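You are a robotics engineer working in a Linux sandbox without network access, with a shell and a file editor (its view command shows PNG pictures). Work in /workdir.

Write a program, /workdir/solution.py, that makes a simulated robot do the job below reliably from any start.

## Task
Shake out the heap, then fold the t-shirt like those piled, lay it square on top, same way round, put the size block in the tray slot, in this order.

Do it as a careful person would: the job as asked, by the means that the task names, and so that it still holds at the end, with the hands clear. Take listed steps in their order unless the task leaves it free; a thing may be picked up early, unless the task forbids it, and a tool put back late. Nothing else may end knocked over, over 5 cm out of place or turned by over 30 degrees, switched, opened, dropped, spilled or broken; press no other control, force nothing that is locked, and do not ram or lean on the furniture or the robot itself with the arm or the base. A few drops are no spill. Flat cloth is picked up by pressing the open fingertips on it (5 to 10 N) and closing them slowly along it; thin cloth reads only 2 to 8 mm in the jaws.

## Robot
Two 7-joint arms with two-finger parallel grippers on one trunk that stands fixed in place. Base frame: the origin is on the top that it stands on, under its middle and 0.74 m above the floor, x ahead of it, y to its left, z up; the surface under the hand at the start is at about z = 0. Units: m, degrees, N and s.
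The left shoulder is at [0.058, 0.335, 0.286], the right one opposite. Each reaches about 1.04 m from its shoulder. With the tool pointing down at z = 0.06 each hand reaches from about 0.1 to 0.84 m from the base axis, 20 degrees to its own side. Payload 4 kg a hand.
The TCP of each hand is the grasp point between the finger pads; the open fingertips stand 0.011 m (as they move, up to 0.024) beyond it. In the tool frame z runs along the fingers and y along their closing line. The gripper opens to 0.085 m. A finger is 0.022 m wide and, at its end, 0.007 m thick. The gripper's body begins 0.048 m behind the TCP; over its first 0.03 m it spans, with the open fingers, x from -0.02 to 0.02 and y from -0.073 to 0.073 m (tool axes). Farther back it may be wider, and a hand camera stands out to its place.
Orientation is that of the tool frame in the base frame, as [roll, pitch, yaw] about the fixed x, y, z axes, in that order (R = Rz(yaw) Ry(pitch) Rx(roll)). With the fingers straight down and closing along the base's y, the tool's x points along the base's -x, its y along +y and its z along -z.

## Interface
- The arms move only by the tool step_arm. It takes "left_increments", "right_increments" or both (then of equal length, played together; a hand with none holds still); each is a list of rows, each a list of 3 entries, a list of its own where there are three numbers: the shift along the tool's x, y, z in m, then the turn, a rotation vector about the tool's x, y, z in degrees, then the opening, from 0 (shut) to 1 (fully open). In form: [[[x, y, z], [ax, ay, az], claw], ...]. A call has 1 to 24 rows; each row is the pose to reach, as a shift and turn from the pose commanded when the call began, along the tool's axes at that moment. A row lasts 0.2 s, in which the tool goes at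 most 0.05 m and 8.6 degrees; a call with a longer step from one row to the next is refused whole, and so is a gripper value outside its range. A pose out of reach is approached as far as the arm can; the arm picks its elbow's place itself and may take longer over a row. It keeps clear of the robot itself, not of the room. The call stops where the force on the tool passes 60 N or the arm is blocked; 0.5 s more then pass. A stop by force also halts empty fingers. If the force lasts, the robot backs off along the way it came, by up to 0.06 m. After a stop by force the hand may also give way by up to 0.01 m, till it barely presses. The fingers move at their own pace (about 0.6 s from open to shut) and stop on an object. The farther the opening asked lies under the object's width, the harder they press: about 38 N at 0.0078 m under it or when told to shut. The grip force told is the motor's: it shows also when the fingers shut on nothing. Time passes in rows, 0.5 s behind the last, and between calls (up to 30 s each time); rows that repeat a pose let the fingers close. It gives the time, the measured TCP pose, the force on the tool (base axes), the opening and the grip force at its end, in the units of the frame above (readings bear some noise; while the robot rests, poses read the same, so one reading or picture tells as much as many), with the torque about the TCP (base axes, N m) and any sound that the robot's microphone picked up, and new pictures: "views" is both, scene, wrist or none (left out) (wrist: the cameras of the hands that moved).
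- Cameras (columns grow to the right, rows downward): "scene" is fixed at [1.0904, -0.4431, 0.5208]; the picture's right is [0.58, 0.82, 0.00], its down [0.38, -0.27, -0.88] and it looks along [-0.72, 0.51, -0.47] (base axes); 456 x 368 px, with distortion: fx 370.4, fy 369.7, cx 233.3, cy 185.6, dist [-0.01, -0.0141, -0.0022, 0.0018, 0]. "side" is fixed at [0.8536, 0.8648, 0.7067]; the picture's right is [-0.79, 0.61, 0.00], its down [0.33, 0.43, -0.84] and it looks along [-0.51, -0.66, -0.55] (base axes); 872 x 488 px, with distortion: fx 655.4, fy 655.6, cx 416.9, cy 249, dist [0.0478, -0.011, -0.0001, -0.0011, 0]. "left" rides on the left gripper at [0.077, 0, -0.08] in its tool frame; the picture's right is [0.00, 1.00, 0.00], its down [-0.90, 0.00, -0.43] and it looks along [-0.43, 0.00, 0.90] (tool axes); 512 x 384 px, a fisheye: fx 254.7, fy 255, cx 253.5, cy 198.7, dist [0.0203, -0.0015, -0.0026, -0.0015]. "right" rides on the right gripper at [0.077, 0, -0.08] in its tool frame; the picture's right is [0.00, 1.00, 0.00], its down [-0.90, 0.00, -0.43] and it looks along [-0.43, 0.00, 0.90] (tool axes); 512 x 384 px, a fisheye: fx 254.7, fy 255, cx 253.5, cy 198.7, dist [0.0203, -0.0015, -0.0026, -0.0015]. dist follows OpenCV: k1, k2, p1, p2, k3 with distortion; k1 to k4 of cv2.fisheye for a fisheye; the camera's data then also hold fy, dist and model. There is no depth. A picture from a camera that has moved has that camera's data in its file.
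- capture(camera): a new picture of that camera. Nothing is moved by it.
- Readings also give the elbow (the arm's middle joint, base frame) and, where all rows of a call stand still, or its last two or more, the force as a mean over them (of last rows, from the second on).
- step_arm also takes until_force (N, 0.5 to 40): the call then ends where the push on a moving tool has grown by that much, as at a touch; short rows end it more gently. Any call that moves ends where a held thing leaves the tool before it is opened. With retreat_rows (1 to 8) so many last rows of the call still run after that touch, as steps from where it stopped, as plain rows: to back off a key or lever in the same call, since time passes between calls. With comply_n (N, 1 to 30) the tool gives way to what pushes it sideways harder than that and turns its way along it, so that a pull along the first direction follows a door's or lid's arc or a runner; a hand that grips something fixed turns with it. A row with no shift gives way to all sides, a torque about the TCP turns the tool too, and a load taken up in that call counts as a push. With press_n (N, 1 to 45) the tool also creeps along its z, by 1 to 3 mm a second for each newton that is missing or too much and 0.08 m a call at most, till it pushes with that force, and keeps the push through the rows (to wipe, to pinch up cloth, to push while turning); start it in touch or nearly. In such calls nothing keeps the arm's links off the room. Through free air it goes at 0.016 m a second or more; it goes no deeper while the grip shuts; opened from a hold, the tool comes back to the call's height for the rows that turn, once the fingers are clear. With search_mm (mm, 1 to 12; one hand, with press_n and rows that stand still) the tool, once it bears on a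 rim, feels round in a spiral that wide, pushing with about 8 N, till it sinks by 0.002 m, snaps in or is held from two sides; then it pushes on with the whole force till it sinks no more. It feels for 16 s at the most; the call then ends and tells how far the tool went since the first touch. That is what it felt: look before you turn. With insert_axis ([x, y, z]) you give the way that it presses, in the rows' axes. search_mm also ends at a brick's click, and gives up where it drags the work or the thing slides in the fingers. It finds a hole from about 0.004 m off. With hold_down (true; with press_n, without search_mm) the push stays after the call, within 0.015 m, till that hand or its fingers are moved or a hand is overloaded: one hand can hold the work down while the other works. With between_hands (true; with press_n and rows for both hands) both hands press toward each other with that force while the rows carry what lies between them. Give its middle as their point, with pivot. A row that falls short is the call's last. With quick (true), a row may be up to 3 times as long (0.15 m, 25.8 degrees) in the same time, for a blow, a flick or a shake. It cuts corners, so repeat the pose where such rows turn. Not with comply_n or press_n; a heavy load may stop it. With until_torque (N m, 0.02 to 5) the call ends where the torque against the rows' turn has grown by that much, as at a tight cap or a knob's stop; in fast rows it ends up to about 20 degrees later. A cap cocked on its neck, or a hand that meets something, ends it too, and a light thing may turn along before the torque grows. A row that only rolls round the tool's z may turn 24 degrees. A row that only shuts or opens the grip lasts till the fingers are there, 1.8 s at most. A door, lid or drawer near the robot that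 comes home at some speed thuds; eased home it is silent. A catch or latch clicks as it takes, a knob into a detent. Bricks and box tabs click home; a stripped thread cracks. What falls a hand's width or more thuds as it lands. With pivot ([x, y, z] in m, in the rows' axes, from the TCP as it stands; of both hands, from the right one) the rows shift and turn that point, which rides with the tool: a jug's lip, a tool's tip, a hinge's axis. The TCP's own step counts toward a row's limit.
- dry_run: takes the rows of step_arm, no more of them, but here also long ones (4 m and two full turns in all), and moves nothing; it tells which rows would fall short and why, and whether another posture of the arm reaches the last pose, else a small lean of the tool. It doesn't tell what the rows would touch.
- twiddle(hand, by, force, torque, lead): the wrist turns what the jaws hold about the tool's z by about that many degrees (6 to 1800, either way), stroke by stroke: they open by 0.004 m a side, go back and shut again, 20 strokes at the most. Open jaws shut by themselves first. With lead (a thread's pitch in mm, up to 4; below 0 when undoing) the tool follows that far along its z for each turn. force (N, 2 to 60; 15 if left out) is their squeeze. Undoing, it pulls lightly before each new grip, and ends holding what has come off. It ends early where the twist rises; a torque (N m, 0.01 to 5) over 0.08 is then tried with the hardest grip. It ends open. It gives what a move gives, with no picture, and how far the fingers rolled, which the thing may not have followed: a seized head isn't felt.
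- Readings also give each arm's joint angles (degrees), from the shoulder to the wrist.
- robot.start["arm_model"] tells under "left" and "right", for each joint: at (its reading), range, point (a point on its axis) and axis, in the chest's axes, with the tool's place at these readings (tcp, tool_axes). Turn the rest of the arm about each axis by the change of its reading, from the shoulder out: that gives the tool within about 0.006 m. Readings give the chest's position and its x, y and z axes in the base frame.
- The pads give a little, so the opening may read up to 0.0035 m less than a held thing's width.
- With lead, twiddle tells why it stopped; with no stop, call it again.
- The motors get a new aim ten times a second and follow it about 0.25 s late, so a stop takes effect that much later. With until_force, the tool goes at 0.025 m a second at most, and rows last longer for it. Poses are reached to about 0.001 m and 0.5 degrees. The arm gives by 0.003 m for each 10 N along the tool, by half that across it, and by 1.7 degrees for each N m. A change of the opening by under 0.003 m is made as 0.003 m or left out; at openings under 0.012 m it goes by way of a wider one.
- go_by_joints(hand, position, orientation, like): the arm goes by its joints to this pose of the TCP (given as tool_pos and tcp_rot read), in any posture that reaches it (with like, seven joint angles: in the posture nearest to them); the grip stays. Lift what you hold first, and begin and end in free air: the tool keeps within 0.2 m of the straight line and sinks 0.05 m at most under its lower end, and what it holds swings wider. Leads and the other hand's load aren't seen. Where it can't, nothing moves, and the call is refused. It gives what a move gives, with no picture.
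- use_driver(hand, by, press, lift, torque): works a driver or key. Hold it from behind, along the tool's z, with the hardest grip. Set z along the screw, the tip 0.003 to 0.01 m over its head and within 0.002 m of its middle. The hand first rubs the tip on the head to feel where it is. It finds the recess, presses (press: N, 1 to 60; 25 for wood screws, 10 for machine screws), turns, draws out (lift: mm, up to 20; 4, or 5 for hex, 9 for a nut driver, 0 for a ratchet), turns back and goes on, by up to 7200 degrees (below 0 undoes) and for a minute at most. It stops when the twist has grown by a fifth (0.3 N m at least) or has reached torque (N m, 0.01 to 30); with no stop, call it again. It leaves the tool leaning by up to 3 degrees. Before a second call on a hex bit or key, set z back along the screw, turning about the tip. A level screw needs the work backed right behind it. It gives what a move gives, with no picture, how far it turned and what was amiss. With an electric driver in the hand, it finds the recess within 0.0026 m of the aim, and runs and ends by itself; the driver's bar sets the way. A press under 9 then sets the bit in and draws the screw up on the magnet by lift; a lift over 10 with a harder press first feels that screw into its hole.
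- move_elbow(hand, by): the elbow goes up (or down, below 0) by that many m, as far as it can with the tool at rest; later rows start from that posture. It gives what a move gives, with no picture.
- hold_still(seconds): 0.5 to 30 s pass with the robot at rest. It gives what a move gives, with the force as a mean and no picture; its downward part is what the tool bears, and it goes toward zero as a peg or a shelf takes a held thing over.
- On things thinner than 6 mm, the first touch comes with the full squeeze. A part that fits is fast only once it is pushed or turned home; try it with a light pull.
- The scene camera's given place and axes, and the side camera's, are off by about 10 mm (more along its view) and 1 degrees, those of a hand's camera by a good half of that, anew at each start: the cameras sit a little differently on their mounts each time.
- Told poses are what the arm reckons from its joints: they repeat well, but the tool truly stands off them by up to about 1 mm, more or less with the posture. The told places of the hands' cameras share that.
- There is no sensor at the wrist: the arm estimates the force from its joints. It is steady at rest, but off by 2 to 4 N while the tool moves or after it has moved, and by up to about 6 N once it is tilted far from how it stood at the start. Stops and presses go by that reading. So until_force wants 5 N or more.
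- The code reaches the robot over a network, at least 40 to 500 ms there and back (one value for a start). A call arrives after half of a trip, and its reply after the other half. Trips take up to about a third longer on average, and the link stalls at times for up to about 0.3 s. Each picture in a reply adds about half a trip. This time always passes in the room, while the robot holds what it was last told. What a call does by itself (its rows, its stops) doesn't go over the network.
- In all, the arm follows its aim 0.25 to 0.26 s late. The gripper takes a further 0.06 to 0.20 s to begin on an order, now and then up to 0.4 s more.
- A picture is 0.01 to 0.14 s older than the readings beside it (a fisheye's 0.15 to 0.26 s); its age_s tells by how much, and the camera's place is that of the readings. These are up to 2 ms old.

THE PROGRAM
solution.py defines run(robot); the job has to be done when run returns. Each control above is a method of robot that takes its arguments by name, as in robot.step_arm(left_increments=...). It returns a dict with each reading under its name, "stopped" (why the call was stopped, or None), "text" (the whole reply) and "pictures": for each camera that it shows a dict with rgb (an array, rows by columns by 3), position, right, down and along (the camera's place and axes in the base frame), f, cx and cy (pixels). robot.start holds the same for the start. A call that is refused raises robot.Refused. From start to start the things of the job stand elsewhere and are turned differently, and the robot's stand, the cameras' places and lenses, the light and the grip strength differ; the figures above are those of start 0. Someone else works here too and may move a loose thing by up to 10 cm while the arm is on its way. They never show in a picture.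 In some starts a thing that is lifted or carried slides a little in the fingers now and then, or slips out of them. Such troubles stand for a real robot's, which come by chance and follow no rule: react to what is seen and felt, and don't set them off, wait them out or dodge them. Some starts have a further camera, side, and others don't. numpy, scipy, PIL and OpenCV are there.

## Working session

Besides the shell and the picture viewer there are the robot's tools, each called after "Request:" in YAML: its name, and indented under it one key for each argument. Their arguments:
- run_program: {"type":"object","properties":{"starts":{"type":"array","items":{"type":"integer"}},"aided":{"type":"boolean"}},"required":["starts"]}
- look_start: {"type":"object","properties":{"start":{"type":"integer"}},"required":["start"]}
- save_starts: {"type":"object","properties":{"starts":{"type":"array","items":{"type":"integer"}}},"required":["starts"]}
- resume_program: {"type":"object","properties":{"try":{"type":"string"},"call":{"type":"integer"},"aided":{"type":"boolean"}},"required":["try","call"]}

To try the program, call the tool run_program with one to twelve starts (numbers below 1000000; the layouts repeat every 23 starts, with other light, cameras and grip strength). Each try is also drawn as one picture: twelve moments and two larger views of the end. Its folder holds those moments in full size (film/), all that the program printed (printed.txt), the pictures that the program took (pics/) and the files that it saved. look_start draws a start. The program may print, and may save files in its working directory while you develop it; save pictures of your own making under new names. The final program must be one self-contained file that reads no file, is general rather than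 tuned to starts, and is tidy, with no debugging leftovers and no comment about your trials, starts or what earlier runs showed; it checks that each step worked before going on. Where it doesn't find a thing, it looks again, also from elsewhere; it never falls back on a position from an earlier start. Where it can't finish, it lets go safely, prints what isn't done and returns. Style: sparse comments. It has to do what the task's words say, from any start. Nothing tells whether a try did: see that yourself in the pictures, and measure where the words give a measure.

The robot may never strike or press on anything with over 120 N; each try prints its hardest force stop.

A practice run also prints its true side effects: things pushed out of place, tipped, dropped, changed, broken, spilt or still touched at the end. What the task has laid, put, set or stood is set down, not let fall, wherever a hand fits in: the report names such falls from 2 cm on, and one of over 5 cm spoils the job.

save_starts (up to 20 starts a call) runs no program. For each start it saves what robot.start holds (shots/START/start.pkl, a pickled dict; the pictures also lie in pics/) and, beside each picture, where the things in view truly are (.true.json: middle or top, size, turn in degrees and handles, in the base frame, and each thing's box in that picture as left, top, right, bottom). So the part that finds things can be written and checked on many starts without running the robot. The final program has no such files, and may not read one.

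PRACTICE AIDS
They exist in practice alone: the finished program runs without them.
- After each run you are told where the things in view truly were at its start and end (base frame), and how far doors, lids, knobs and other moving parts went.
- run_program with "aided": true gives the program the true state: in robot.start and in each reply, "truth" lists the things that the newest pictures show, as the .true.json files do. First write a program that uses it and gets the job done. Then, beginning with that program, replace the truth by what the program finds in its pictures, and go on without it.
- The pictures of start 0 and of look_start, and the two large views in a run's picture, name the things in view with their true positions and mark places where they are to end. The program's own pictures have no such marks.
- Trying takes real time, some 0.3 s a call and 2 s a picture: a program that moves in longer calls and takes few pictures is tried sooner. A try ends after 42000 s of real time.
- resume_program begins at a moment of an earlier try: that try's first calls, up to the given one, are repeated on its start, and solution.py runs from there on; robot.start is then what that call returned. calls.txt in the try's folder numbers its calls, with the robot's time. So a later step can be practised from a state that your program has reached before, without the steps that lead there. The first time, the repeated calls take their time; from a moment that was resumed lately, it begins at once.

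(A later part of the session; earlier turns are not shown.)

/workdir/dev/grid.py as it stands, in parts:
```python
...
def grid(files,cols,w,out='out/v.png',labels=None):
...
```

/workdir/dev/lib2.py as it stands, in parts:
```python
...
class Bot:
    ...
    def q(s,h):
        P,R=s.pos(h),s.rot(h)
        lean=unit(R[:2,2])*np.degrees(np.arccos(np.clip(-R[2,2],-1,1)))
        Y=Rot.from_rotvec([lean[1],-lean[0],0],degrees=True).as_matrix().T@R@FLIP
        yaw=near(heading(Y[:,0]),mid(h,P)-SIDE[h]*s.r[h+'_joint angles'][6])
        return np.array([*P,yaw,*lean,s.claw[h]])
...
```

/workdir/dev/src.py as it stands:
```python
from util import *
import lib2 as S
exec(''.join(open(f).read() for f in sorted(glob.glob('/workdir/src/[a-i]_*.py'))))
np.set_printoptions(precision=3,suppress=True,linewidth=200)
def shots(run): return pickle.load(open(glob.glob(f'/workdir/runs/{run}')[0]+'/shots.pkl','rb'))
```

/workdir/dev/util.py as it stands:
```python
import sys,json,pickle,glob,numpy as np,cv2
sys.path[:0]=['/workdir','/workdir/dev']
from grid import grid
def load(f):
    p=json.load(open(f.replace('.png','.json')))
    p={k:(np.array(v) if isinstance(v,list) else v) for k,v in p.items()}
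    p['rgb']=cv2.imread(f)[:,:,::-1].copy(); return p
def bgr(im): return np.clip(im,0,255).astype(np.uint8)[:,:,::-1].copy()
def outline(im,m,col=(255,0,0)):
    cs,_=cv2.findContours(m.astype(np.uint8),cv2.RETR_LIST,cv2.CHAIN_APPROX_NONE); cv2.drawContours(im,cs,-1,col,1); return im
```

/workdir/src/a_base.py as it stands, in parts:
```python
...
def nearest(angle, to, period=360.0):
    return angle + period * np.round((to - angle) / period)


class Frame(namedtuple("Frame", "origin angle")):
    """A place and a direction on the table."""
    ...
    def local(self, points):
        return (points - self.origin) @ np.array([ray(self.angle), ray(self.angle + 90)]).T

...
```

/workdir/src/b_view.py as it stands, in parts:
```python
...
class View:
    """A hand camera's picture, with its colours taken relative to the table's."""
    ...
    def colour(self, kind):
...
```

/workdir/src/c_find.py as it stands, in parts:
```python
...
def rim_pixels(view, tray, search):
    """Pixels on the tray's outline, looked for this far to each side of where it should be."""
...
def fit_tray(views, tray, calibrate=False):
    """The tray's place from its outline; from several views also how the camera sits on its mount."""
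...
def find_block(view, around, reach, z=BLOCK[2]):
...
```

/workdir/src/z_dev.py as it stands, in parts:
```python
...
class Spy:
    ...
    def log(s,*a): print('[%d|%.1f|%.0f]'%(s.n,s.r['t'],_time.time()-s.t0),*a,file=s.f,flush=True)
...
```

Request:
run_program:
  starts: [9,15,16,19,22,7,21,1,6,12,13,20]
  aided: true

```text
start 9: the program ran to its end; ended at 141 s after 101 calls; force stops 0; side effects: none; picture: runs/009_start9/film.png
truly, at the start (base frame, m): orange club t-shirt middle [0.56, 0.573, 0.034], its own corners (two of the hem, then the upper outer ends) [[0.519, 0.517, 0.002], [0.553, 0.561, 0.001], [0.653, 0.539, 0.001], [0.459, 0.574, 0.005]], the middle of its top edge [0.619, 0.643, 0.002], 21% lying open; size block middle [0.087, -0.055, 0.011], turned 45.0 degrees; tray slot top [0.371, -0.261, 0.004], turned 50.0 degrees; folded orange club t-shirt middle [0.247, -0.154, 0.035], turned 52.0 degrees; folded orange club t-shirt middle [0.249, -0.163, 0.014], turned 49.0 degrees; shirt tray middle [0.268, -0.176, 0.007], turned 50.0 degrees
truly, at the end (base frame, m): orange club t-shirt middle [0.56, 0.573, 0.034], its own corners (two of the hem, then the upper outer ends) [[0.519, 0.517, 0.002], [0.553, 0.561, 0.001], [0.653, 0.539, 0.001], [0.459, 0.574, 0.005]], the middle of its top edge [0.619, 0.643, 0.002], 21% lying open; size block middle [0.086, -0.054, 0.011], turned 45.0 degrees; tray slot top [0.371, -0.261, 0.004], turned 50.0 degrees; folded orange club t-shirt middle [0.247, -0.154, 0.035], turned 52.0 degrees; folded orange club t-shirt middle [0.249, -0.163, 0.014], turned 49.0 degrees; shirt tray middle [0.268, -0.176, 0.007], turned 50.0 degrees; green cloth middle [-0.051, -0.161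, 0.021], its own corners [[-0.017, -0.076, 0.023], [0.044, -0.194, 0.003], [-0.012, -0.166, 0.043], [-0.108, -0.086, 0.001]], 30% lying open
EXC

start 15: the program ran to its end; ended at 57 s after 31 calls; force stops 0; side effects: none; picture: runs/009_start15/film.png
truly, at the start (base frame, m): orange club t-shirt middle [0.629, 0.521, 0.034], its own corners (two of the hem, then the upper outer ends) [[0.584, 0.469, 0.002], [0.621, 0.511, 0.001], [0.718, 0.48, 0.001], [0.528, 0.53, 0.005]], the middle of its top edge [0.693, 0.586, 0.002], 21% lying open; size block middle [0.093, -0.069, 0.011], turned -110.0 degrees; tray slot top [0.362, -0.316, 0.004], turned 46.0 degrees; folded orange club t-shirt middle [0.247, -0.199, 0.035], turned 47.0 degrees; folded orange club t-shirt middle [0.248, -0.208, 0.014], turned 44.0 degrees; shirt tray middle [0.267, -0.222, 0.007], turned 46.0 degrees
truly, at the end (base frame, m): orange club t-shirt middle [0.629, 0.521, 0.034], its own corners (two of the hem, then the upper outer ends) [[0.584, 0.469, 0.002], [0.621, 0.511, 0.001], [0.718, 0.48, 0.001], [0.528, 0.53, 0.005]], the middle of its top edge [0.693, 0.586, 0.002], 21% lying open; size block middle [0.365, -0.314, 0.015], turned -134.0 degrees; tray slot top [0.362, -0.316, 0.004], turned 46.0 degrees; folded orange club t-shirt middle [0.247, -0.199, 0.035], turned 47.0 degrees; shirt tray middle [0.267, -0.222, 0.007], turned 46.0 degrees; folded orange club t-shirt middle [0.248, -0.208, 0.014], turned 44.0 degrees
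done

start 16: the program ran to its end; ended at 51 s after 31 calls; force stops 0; side effects: none; picture: runs/009_start16/film.png
truly, at the start (base frame, m): orange club t-shirt middle [0.629, 0.513, 0.034], its own corners (two of the hem, then the upper outer ends) [[0.574, 0.471, 0.002], [0.619, 0.504, 0.001], [0.708, 0.455, 0.001], [0.532, 0.542, 0.005]], the middle of its top edge [0.705, 0.563, 0.002], 21% lying open; size block middle [0.133, -0.021, 0.011], turned 59.0 degrees; tray slot top [0.359, -0.312, 0.004], turned 42.0 degrees; folded orange club t-shirt middle [0.251, -0.189, 0.035], turned 43.0 degrees; folded orange club t-shirt middle [0.251, -0.197, 0.014], turned 41.0 degrees; shirt tray middle [0.269, -0.213, 0.007], turned 42.0 degrees
truly, at the end (base frame, m): orange club t-shirt middle [0.629, 0.513, 0.034], its own corners (two of the hem, then the upper outer ends) [[0.574, 0.471, 0.002], [0.619, 0.504, 0.001], [0.708, 0.455, 0.001], [0.532, 0.542, 0.005]], the middle of its top edge [0.705, 0.563, 0.002], 21% lying open; size block middle [0.363, -0.311, 0.015], turned 42.0 degrees; tray slot top [0.359, -0.312, 0.004], turned 42.0 degrees; folded orange club t-shirt middle [0.251, -0.189, 0.035], turned 43.0 degrees; shirt tray middle [0.269, -0.213, 0.007], turned 42.0 degrees; folded orange club t-shirt middle [0.251, -0.197, 0.014], turned 41.0 degrees
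done

start 19: the program ran to its end; ended at 57 s after 31 calls; force stops 0; side effects: none; picture: runs/009_start19/film.png
truly, at the start (base frame, m): orange club t-shirt middle [0.601, 0.476, 0.034], its own corners (two of the hem, then the upper outer ends) [[0.562, 0.419, 0.002], [0.594, 0.465, 0.001], [0.694, 0.446, 0.001], [0.5, 0.474, 0.005]], the middle of its top edge [0.658, 0.548, 0.002], 21% lying open; size block middle [0.116, -0.049, 0.011], turned -173.0 degrees; tray slot top [0.378, -0.313, 0.004], turned 49.0 degrees; folded orange club t-shirt middle [0.257, -0.203, 0.035], turned 50.0 degrees; folded orange club t-shirt middle [0.258, -0.211, 0.014], turned 47.0 degrees; shirt tray middle [0.277, -0.225, 0.007], turned 49.0 degrees
truly, at the end (base frame, m): orange club t-shirt middle [0.601, 0.476, 0.034], its own corners (two of the hem, then the upper outer ends) [[0.562, 0.419, 0.002], [0.594, 0.465, 0.001], [0.694, 0.446, 0.001], [0.5, 0.474, 0.005]], the middle of its top edge [0.658, 0.548, 0.002], 21% lying open; size block middle [0.38, -0.313, 0.015], turned -131.0 degrees; tray slot top [0.378, -0.313, 0.004], turned 49.0 degrees; folded orange club t-shirt middle [0.257, -0.203, 0.035], turned 50.0 degrees; shirt tray middle [0.277, -0.225, 0.007], turned 49.0 degrees; folded orange club t-shirt middle [0.258, -0.211, 0.014], turned 47.0 degrees
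done

start 22: the program ran to its end; ended at 84 s after 42 calls; force stops 0; side effects: none; picture: runs/009_start22/film.png
truly, at the start (base frame, m): orange club t-shirt middle [0.24, 0.625, 0.034], its own corners (two of the hem, then the upper outer ends) [[0.263, 0.56, 0.002], [0.245, 0.613, 0.001], [0.319, 0.683, 0.001], [0.182, 0.542, 0.005]], the middle of its top edge [0.215, 0.713, 0.002], 21% lying open; size block middle [0.254, -0.059, 0.011], turned -41.0 degrees; tray slot top [0.635, -0.102, 0.004], turned 93.0 degrees; folded orange club t-shirt middle [0.472, -0.106, 0.035], turned 94.0 degrees; folded orange club t-shirt middle [0.478, -0.111, 0.014], turned 91.0 degrees; shirt tray middle [0.502, -0.108, 0.007], turned 93.0 degrees
truly, at the end (base frame, m): orange club t-shirt middle [0.24, 0.625, 0.034], its own corners (two of the hem, then the upper outer ends) [[0.263, 0.56, 0.002], [0.245, 0.613, 0.001], [0.319, 0.683, 0.001], [0.182, 0.542, 0.005]], the middle of its top edge [0.215, 0.713, 0.002], 21% lying open; size block middle [0.635, -0.101, 0.015], turned -87.0 degrees; tray slot top [0.635, -0.102, 0.004], turned 93.0 degrees; folded orange club t-shirt middle [0.472, -0.106, 0.035], turned 94.0 degrees; shirt tray middle [0.502, -0.108, 0.007], turned 93.0 degrees; folded orange club t-shirt middle [0.478, -0.111, 0.014], turned 91.0 degrees
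done

start 7: the program ran to its end; ended at 182 s after 101 calls; force stops 0; side effects: none; picture: runs/009_start7/film.png
truly, at the start (base frame, m): orange club t-shirt middle [0.241, 0.311, 0.034], its own corners (two of the hem, then the upper outer ends) [[0.245, 0.242, 0.002], [0.243, 0.298, 0.001], [0.334, 0.344, 0.001], [0.163, 0.248, 0.005]], the middle of its top edge [0.242, 0.403, 0.002], 21% lying open; size block middle [0.247, -0.489, 0.011], turned 22.0 degrees; tray slot top [0.615, -0.452, 0.004], turned 92.0 degrees; green cloth middle [0.227, -0.65, 0.021], its own corners [[0.192, -0.566, 0.023], [0.319, -0.606, 0.003], [0.259, -0.626, 0.043], [0.134, -0.637, 0.001]], 30% lying open; folded orange club t-shirt middle [0.452, -0.456, 0.035], turned 94.0 degrees; folded orange club t-shirt middle [0.458, -0.461, 0.014], turned 91.0 degrees; shirt tray middle [0.482, -0.458, 0.007], turned 92.0 degrees
truly, at the end (base frame, m): orange club t-shirt middle [0.241, 0.311, 0.034], its own corners (two of the hem, then the upper outer ends) [[0.245, 0.242, 0.002], [0.243, 0.298, 0.001], [0.334, 0.344, 0.001], [0.163, 0.248, 0.005]], the middle of its top edge [0.242, 0.403, 0.002], 21% lying open; size block middle [0.247, -0.489, 0.011], turned 21.0 degrees; tray slot top [0.615, -0.452, 0.004], turned 92.0 degrees; folded orange club t-shirt middle [0.452, -0.456, 0.035], turned 94.0 degrees; folded orange club t-shirt middle [0.458, -0.461, 0.014], turned 91.0 degrees; shirt tray middle [0.482, -0.458, 0.007], turned 92.0 degrees; green cloth middle [0.227, -0.65, 0.021], its own corners [[0.192, -0.566, 0.023], [0.319, -0.606, 0.003], [0.259, -0.626, 0.043], [0.134, -0.637, 0.001]], 30% lying open
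EXC

start 21: the program ran to its end; ended at 52 s after 31 calls; force stops 0; side effects: none; picture: runs/009_start21/film.png
truly, at the start (base frame, m): orange club t-shirt middle [0.284, 0.575, 0.034], its own corners (two of the hem, then the upper outer ends) [[0.293, 0.506, 0.002], [0.286, 0.562, 0.001], [0.373, 0.615, 0.001], [0.21, 0.506, 0.005]], the middle of its top edge [0.277, 0.666, 0.002], 21% lying open; size block middle [0.312, -0.103, 0.011], turned -83.0 degrees; tray slot top [0.669, -0.139, 0.004], turned 94.0 degrees; folded orange club t-shirt middle [0.506, -0.149, 0.035], turned 96.0 degrees; folded orange club t-shirt middle [0.513, -0.154, 0.014], turned 93.0 degrees; shirt tray middle [0.536, -0.149, 0.007], turned 94.0 degrees
truly, at the end (base frame, m): orange club t-shirt middle [0.284, 0.575, 0.034], its own corners (two of the hem, then the upper outer ends) [[0.293, 0.506, 0.002], [0.286, 0.562, 0.001], [0.373, 0.615, 0.001], [0.21, 0.506, 0.005]], the middle of its top edge [0.277, 0.666, 0.002], 21% lying open; size block middle [0.669, -0.138, 0.015], turned -85.0 degrees; tray slot top [0.669, -0.139, 0.004], turned 94.0 degrees; folded orange club t-shirt middle [0.506, -0.149, 0.035], turned 96.0 degrees; shirt tray middle [0.536, -0.149, 0.007], turned 94.0 degrees; folded orange club t-shirt middle [0.513, -0.154, 0.014], turned 93.0 degrees
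done

start 1: the program ran to its end; ended at 64 s after 31 calls; force stops 0; side effects: none; picture: runs/009_start1/film.png
truly, at the start (base frame, m): orange club t-shirt middle [0.186, 0.61, 0.034], its own corners (two of the hem, then the upper outer ends) [[0.182, 0.541, 0.002], [0.186, 0.596, 0.001], [0.281, 0.632, 0.001], [0.101, 0.555, 0.005]], the middle of its top edge [0.197, 0.701, 0.002], 21% lying open; size block middle [0.302, -0.176, 0.011], turned 18.0 degrees; tray slot top [0.678, -0.126, 0.004], turned 100.0 degrees; folded orange club t-shirt middle [0.517, -0.151, 0.035], turned 101.0 degrees; folded orange club t-shirt middle [0.524, -0.155, 0.014], turned 99.0 degrees
truly, at the end (base frame, m): orange club t-shirt middle [0.186, 0.61, 0.034], its own corners (two of the hem, then the upper outer ends) [[0.182, 0.541, 0.002], [0.186, 0.596, 0.001], [0.281, 0.632, 0.001], [0.101, 0.555, 0.005]], the middle of its top edge [0.197, 0.701, 0.002], 21% lying open; size block middle [0.679, -0.125, 0.015], turned 100.0 degrees; tray slot top [0.678, -0.126, 0.004], turned 100.0 degrees; folded orange club t-shirt middle [0.517, -0.151, 0.035], turned 101.0 degrees; shirt tray middle [0.547, -0.149, 0.007], turned 100.0 degrees; folded orange club t-shirt middle [0.524, -0.155, 0.014], turned 99.0 degrees
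done

start 6: the program ran to its end; ended at 45 s after 24 calls; force stops 0; side effects: club tee is still touched; picture: runs/009_start6/film.png
truly, at the start (base frame, m): orange club t-shirt middle [0.316, 0.339, 0.034], its own corners (two of the hem, then the upper outer ends) [[0.322, 0.27, 0.002], [0.318, 0.326, 0.001], [0.408, 0.375, 0.001], [0.239, 0.273, 0.005]], the middle of its top edge [0.314, 0.431, 0.002], 21% lying open; size block middle [0.304, -0.356, 0.011], turned 121.0 degrees; tray slot top [0.683, -0.419, 0.004], turned 89.0 degrees; folded orange club t-shirt middle [0.52, -0.414, 0.035], turned 91.0 degrees; folded orange club t-shirt middle [0.526, -0.42, 0.014], turned 88.0 degrees; shirt tray middle [0.55, -0.417, 0.007], turned 89.0 degrees
truly, at the end (base frame, m): orange club t-shirt middle [0.337, 0.353, 0.064], its own corners (two of the hem, then the upper outer ends) [[0.463, 0.341, 0.101], [0.435, 0.362, 0.085], [0.414, 0.379, 0.001], [0.24, 0.273, 0.006]], the middle of its top edge [0.315, 0.435, 0.002], 23% lying open; size block middle [0.304, -0.356, 0.011], turned 121.0 degrees; tray slot top [0.683, -0.419, 0.004], turned 89.0 degrees

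start 12: the program ran to its end; ended at 54 s after 24 calls; force stops 0; side effects: club tee is still touched; picture: runs/009_start12/film.png
truly, at the start (base frame, m): orange club t-shirt middle [0.305, 0.288, 0.034], its own corners (two of the hem, then the upper outer ends) [[0.305, 0.218, 0.002], [0.306, 0.274, 0.001], [0.398, 0.316, 0.001], [0.223, 0.227, 0.005]], the middle of its top edge [0.309, 0.379, 0.002], 21% lying open; size block middle [0.317, -0.425, 0.011], turned 71.0 degrees; tray slot top [0.685, -0.483, 0.004], turned 92.0 degrees; folded orange club t-shirt middle [0.522, -0.485, 0.035], turned 93.0 degrees; folded orange club t-shirt middle [0.528, -0.49, 0.014], turned 90.0 degrees; shirt tray middle [0.552, -0.487, 0.007], turned 92.0 degrees
truly, at the end (base frame, m): orange club t-shirt middle [0.321, 0.296, 0.071], its own corners (two of the hem, then the upper outer ends) [[0.409, 0.231, 0.103], [0.394, 0.276, 0.119], [0.404, 0.319, 0.001], [0.224, 0.227, 0.006]], the middle of its top edge [0.311, 0.384, 0.002], 23% lying open; size block middle [0.317, -0.425, 0.011], turned 71.0 degrees; tray slot top [0.685, -0.483, 0.004], turned 92.0 degrees

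start 13: the program ran to its end; ended at 58 s after 24 calls; force stops 0; side effects: club tee is still touched; picture: runs/009_start13/film.png
truly, at the start (base frame, m): orange club t-shirt middle [0.315, 0.38, 0.034], its own corners (two of the hem, then the upper outer ends) [[0.338, 0.315, 0.002], [0.32, 0.368, 0.001], [0.394, 0.438, 0.001], [0.258, 0.296, 0.005]], the middle of its top edge [0.289, 0.468, 0.002], 21% lying open; size block middle [0.299, -0.366, 0.011], turned 147.0 degrees; tray slot top [0.674, -0.344, 0.004], turned 90.0 degrees; folded orange club t-shirt middle [0.511, -0.342, 0.035], turned 92.0 degrees; folded orange club t-shirt middle [0.517, -0.348, 0.014], turned 89.0 degrees; shirt tray middle [0.541, -0.345, 0.007], turned 90.0 degrees
truly, at the end (base frame, m): orange club t-shirt middle [0.333, 0.397, 0.076], its own corners (two of the hem, then the upper outer ends) [[0.435, 0.375, 0.082], [0.386, 0.401, 0.108], [0.399, 0.441, 0.001], [0.275, 0.29, 0.006]], the middle of its top edge [0.288, 0.475, 0.002], 21% lying open; size block middle [0.299, -0.366, 0.011], turned 147.0 degrees; tray slot top [0.674, -0.344, 0.004], turned 90.0 degrees

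start 20: the program ran to its end; ended at 46 s after 24 calls; force stops 0; side effects: club tee is still touched; picture: runs/009_start20/film.png
truly, at the start (base frame, m): orange club t-shirt middle [0.282, 0.614, 0.034], its own corners (two of the hem, then the upper outer ends) [[0.289, 0.545, 0.002], [0.284, 0.601, 0.001], [0.373, 0.652, 0.001], [0.207, 0.546, 0.005]], the middle of its top edge [0.278, 0.706, 0.002], 21% lying open; size block middle [0.324, -0.15, 0.011], turned 57.0 degrees; tray slot top [0.683, -0.153, 0.004], turned 90.0 degrees; folded orange club t-shirt middle [0.52, -0.151, 0.035], turned 91.0 degrees; folded orange club t-shirt middle [0.526, -0.156, 0.014], turned 89.0 degrees; shirt tray middle [0.55, -0.153, 0.007], turned 90.0 degrees
truly, at the end (base frame, m): orange club t-shirt middle [0.298, 0.614, 0.057], its own corners (two of the hem, then the upper outer ends) [[0.29, 0.545, 0.002], [0.3, 0.595, 0.002], [0.367, 0.65, 0.198], [0.207, 0.547, 0.005]], the middle of its top edge [0.324, 0.705, 0.002], 20% lying open; size block middle [0.324, -0.15, 0.011], turned 57.0 degrees; tray slot top [0.683, -0.153, 0.004], turned 90.0 degrees; green cloth middle [0.277, -0.35, 0.021], its own corners [[0.242, -0.266, 0.023], [0.369, -0.306, 0.003], [0.309, -0.326, 0.043], [0.184, -0.337, 0.001]], 30% lying open
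```

```bash
cd /workdir; for k in 6 12 13 20; do grep -A1 "press_n" runs/009_start$k/log.txt | cut -c1-170; tail -3 runs/009_start$k/log.txt | head -1| cut -c1-170; done; for k in 9 7 22; do echo; echo == $k; grep -n "" runs/009_start$k/log.txt | sed -n '36,62p' | cut -c1-150 | grep -v " l \["; done
```

```text
[20|42.6|394]  pinch<<module> (7) {'press_n': 7}  
       r [0.402, 0.374, 0.01, -116.032, 11.028, 23.216, 0.0] F [1.8, -1.7, 6.8] w 0.0042 j [60, 63, -10, 60, 15, 32, -9]
       r [0.402, 0.373, 0.195, -116.078, 10.818, 22.316, 0.0] F [1.3, -2.6, 0.3] w 0.0042 j [59, 53, -13, 46, 12, 57, -6]
[20|49.4|457]  pinch<<module> (7) {'press_n': 7}  
       r [0.389, 0.313, 0.011, -116.968, 15.931, 31.501, 0.0] F [-0.5, -0.3, 7.5] w 0.0065 j [62, 54, -2, 89, 22, 2, -21]
       r [0.39, 0.313, 0.195, -116.963, 15.934, 30.938, 0.0] F [-0.3, -0.3, -1.2] w 0.0047 j [55, 39, -14, 81, 19, 28, -14]
[20|52.8|585]  pinch<<module> (7) {'press_n': 7}  
       r [0.386, 0.428, 0.016, -113.632, 17.994, 41.901, 0.0] F [-3.7, -1.3, 7.4] w 0.0076 j [67, 62, 0, 75, 7, -3, -8]
       r [0.385, 0.428, 0.192, -113.641, 17.957, 40.825, 0.0] F [-0.9, -1.0, -0.8] w 0.0067 j [65, 47, -3, 69, 7, 19, -6]
[20|43.5|354]  pinch<<module> (7) {'press_n': 7}  
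       l [0.369, 0.652, 0.005, -133.886, -13.864, -13.721, 0.0] F [-0.6, 1.1, 6.7] w 0.0036 j [-36, 54, 19, 83, -15, 66, 12]
       l [0.369, 0.652, 0.197, -133.929, -13.669, -14.742, 0.0] F [1.1, 0.5, -0.8] w 0.0036 j [-36, 39, 21, 71, -11, 92, 10]

== 9
36:[19|35.8|157]  pick_up<<module> (5) {'quick': True}  
37:       r [0.11, -0.032, 0.071, -135.084, -12.82, -12.919, 0.62] F [0.0, -0.5, 1.6] w 0.0532 j [50, 35, -31, 114, 9, 51, -40]
38:[20|35.8|158] capture right pick_up<<module> #9
39:[21|37.0|163]  pick_up<<module> (1)   
40:       r [0.102, -0.039, 0.043, -134.87, -14.241, -13.762, 0.62] F [1.3, 1.0, 0.7] w 0.0532 j [50, 39, -30, 116, 10, 47, -40]
41:[22|38.7|169]  pick_up<<module> (1) {'until_force': 10}  
42:       r [0.095, -0.046, 0.014, -134.918, -14.331, -14.236, 0.62] F [0.6, -0.5, 1.2] w 0.0532 j [52, 42, -28, 118, 12, 42, -42]
43:[23|40.1|175]  pick_up<<module> (2)   
44:       r [0.095, -0.046, 0.014, -134.918, -14.402, -14.307, 0.2] F [0.6, -0.3, 1.5] w 0.034 j [52, 42, -28, 118, 12, 42, -42]
45:[24|43.3|192]  set_down<<module> (13)   
46:       r [0.38, -0.251, 0.157, -129.653, -13.048, -15.292, 0.2] F [0.2, -0.8, 2.0] w 0.034 j [6, 28, -24, 102, 19, 73, 12]
47:[25|43.3|194] capture right set_down<<module> #10
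48:[26|46.3|209]  <module><_run_code (11)   
49:       r [0.099, -0.042, 0.033, -134.882, -14.398, -14.593, 0.2] F [0.2, 0.5, -0.1] w 0.034 j [51, 40, -29, 116, 11, 46, -41]
50:[27|47.7|217]  <module><_run_code (2) {'until_force': 6}  
51:       r [0.095, -0.046, 0.015, -134.835, -14.308, -14.118, 0.2] F [1.6, 0.5, 1.7] w 0.034 j [52, 42, -28, 118, 12, 42, -42]
52:[28|48.9|221]  let_go<<module> (2)   
53:       r [0.095, -0.045, 0.014, -134.835, -14.237, -14.048, 0.52] F [1.5, 0.3, 2.0] w 0.0449 j [52, 42, -28, 118, 12, 42, -42]
54:[29|50.3|227]  let_go<<module> (4)   
55:       r [0.095, -0.046, 0.16, -134.871, -14.523, -14.045, 0.52] F [1.1, 1.0, 2.3] w 0.0449 j [46, 25, -36, 110, 2, 66, -37]
56:[30|52.0|233]  look<is_home (5) {'quick': True}  
58:       r [0.334, -0.269, 0.197, -167.3, -0.217, 0.054, 1.0] F [-1.3, 0.8, -1.5] w 0.0848 j [2, 3, -11, 121, 1, 56, 0]
59:[31|52.0|236] capture right look<is_home #11
60:[32|53.6|242]  look<look_at_pile (3) {'quick': True}  
62:       r [0.248, -0.188, 0.315, -143.601, 0.339, -0.123, 1.0] F [0.1, 1.5, 1.4] w 0.0848 j [12, -11, -20, 109, -3, 81, 6]

== 7
36:[19|38.6|163]  pick_up<<module> (7) {'quick': True}  
37:       r [0.25, -0.487, 0.072, -157.895, -4.873, -2.087, 0.62] F [-0.9, 0.4, -0.3] w 0.0531 j [-29, 17, 6, 137, 6, 29, 51]
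38:[20|38.6|166] capture right pick_up<<module> #9
39:[21|40.1|171]  pick_up<<module> (1)   
40:       r [0.247, -0.488, 0.042, -157.804, -4.575, -1.759, 0.62] F [-1.0, 0.5, 0.8] w 0.0531 j [-31, 23, 5, 140, 6, 20, 52]
41:[22|42.1|178]  pick_up<<module> (1) {'until_force': 10}  
42:       r [0.245, -0.489, 0.011, -157.9, -4.54, -1.843, 0.62] F [-2.1, -0.3, 0.9] w 0.0531 j [-31, 29, 6, 141, 6, 12, 52]
43:[23|43.7|184]  pick_up<<module> (2)   
44:       r [0.245, -0.489, 0.011, -157.891, -4.835, -2.18, 0.2] F [-3.3, 0.7, 0.6] w 0.0339 j [-30, 29, 6, 141, 7, 13, 51]
45:[24|48.4|208]  set_down<<module> (20)   
46:       r [0.617, -0.45, 0.157, -267.005, -0.188, 5.498, 0.2] F [-1.9, 0.0, -1.9] w 0.0339 j [-6, 43, 18, 68, -18, 73, -62]
47:[25|48.4|212] capture right set_down<<module> #10
48:[26|53.1|234]  <module><_run_code (17)   
49:       r [0.246, -0.488, 0.032, -157.886, -4.983, -2.348, 0.2] F [-0.3, 1.6, -0.7] w 0.0339 j [-30, 25, 5, 140, 8, 18, 49]
50:[27|54.8|243]  <module><_run_code (2) {'until_force': 6}  
51:       r [0.245, -0.489, 0.012, -157.99, -5.024, -2.246, 0.2] F [-1.3, 0.4, -0.1] w 0.0339 j [-30, 29, 6, 141, 9, 13, 49]
52:[28|56.2|249]  let_go<<module> (2)   
53:       r [0.245, -0.489, 0.012, -157.99, -5.024, -2.246, 0.52] F [-1.0, 0.5, -0.7] w 0.0447 j [-30, 29, 6, 141, 9, 13, 49]
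54:[29|57.7|255]  let_go<<module> (4)   
55:       r [0.244, -0.489, 0.16, -157.991, -4.839, -2.171, 0.52] F [-1.0, 0.1, -1.0] w 0.0447 j [-32, 4, 3, 129, 6, 50, 53]
56:[30|59.9|263]  look<is_home (5) {'quick': True}  
58:       r [0.58, -0.442, 0.195, -192.3, -0.119, -0.076, 1.0] F [-0.2, -0.5, -1.1] w 0.0849 j [-11, 34, 3, 76, -2, 71, 1]
59:[31|59.9|266] capture right look<is_home #11
60:[32|61.9|273]  look<look_at_pile (3) {'quick': True}  
62:       r [0.459, -0.452, 0.316, -196.7, 0.153, 0.163, 1.0] F [-1.0, 0.8, -1.6] w 0.0849 j [-14, 14, 4, 84, -1, 82, 2]

== 22
36:[19|44.1|172]  pick_up<<module> (8) {'quick': True}  
37:       r [0.253, -0.06, 0.07, -41.1, 0.16, -0.273, 0.62] F [-0.4, 0.1, -0.3] w 0.0525 j [24, 30, -41, 124, 33, 38, 50]
38:[20|44.1|176] capture right pick_up<<module> #9
39:[21|46.0|181]  pick_up<<module> (1)   
40:       r [0.254, -0.061, 0.04, -41.2, -0.216, 0.056, 0.62] F [-0.7, -0.8, 0.4] w 0.0525 j [27, 34, -36, 126, 38, 32, 47]
41:[22|48.0|189]  pick_up<<module> (1) {'until_force': 10}  
42:       r [0.254, -0.061, 0.011, -41.2, -0.15, 0.132, 0.62] F [-1.7, 0.6, 1.4] w 0.0525 j [31, 37, -31, 127, 43, 26, 42]
43:[23|49.7|195]  pick_up<<module> (2)   
44:       r [0.254, -0.061, 0.011, -41.2, -0.15, 0.132, 0.2] F [-1.7, 0.5, 1.4] w 0.0178 j [31, 37, -31, 127, 43, 26, 42]
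45:[24|51.4|202]  let_go<<module> (2)   
46:       r [0.254, -0.061, 0.011, -41.1, -0.151, 0.131, 0.52] F [-1.8, 0.6, 1.4] w 0.0444 j [31, 37, -31, 127, 43, 26, 42]
47:[25|53.2|208]  let_go<<module> (4)   
48:       r [0.254, -0.061, 0.16, -41.2, -0.009, 0.141, 0.52] F [0.1, -1.4, 0.6] w 0.0444 j [12, 20, -53, 117, 20, 52, 63]
49:[26|55.7|217]  look<look_at_pile (8) {'quick': True}  
51:       r [0.482, -0.119, 0.316, -153.7, -0.044, 0.09, 1.0] F [-0.3, -1.2, -1.2] w 0.0851 j [21, 22, -8, 72, 3, 85, -3]
52:[27|55.7|220] capture right look<look_at_pile #10
53:[28|58.7|229]  look<find (4) {'quick': True}  
55:       r [0.232, -0.094, 0.195, -125.4, 0.384, -0.15, 1.0] F [-0.5, -1.3, 1.6] w 0.0851 j [33, 5, -22, 119, 3, 56, -3]
56:[29|58.7|232] capture right look<find #11
57:[30|62.2|243]  pick_up<<module> (8) {'quick': True}  
58:       r [0.257, 0.011, 0.071, -43.2, -0.141, -0.004, 0.62] F [-0.9, -0.8, 0.7] w 0.0533 j [38, 33, -31, 113, 25, 41, 53]
59:[31|62.2|247] capture right pick_up<<module> #12
60:[32|64.0|252]  pick_up<<module> (1)   
61:       r [0.258, 0.01, 0.04, -43.3, -0.283, -0.008, 0.62] F [0.7, 0.7, 0.1] w 0.0533 j [40, 36, -28, 114, 28, 36, 50]
62:[33|66.3|259]  pick_up<<module> (1) {'until_force': 10}  
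```

```bash
cd /workdir; cat > dev/v11.py <<'E'
from src import *
ims=[];lab=[]
for k in (9,7,15,1,21,16):
    sh=shots(f'009_start{k}'); s=[s for s in sh if s['tag'].startswith('set_down')][0]
    tb,bare,tray,pile=pickle.load(open(f'runs/009_start{k}/maps.pkl','rb')); tray=Frame(*tray)
    m=np.array([float(x) for x in [l for l in open(f'runs/009_start{k}/log.txt') if ' mount ' in l][0].split('mount [')[1].split(']')[0].split()])/1000
    v=View(s['pic'],m); im=bgr(s['pic']['rgb']); outline(im,v.colour('tray'),(255,0,0)); outline(im,v.colour('label'),(0,255,0))
    for sr,col in ((0.022,(0,0,255)),(0.008,(0,255,255))):
        for u in rim_pixels(v,tray,sr): cv2.circle(im,tuple(np.round(u).astype(int).tolist()),1,col,-1)
    f=fit_tray([v],tray); q=s['pair'][1]; b=find_block(v,q[:2],0.09,q[2]-0.0105+0.022)
    print(k,f and (tray.local(f.origin),f.angle-tray.angle),b and (Frame(q[:2],q[3]).local(b.origin),nearest(b.angle-q[3],0,180)))
    ims.append(im); lab.append(str(k))
grid(ims,3,512,labels=lab)
E
python dev/v11.py
```

```text
9 None (array([ 0.011, -0.   ]), np.float64(-1.202243337016398))
7 None None
15 (array([ 0., -0.]), np.float64(0.07557512099543828)) None
1 (array([-0.   , -0.001]), np.float64(0.09545661157368457)) None
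21 (array([ 0.   , -0.001]), np.float64(-0.07772997645355328)) None
16 (array([0.   , 0.002]), np.float64(-0.21058202338747378)) None
```

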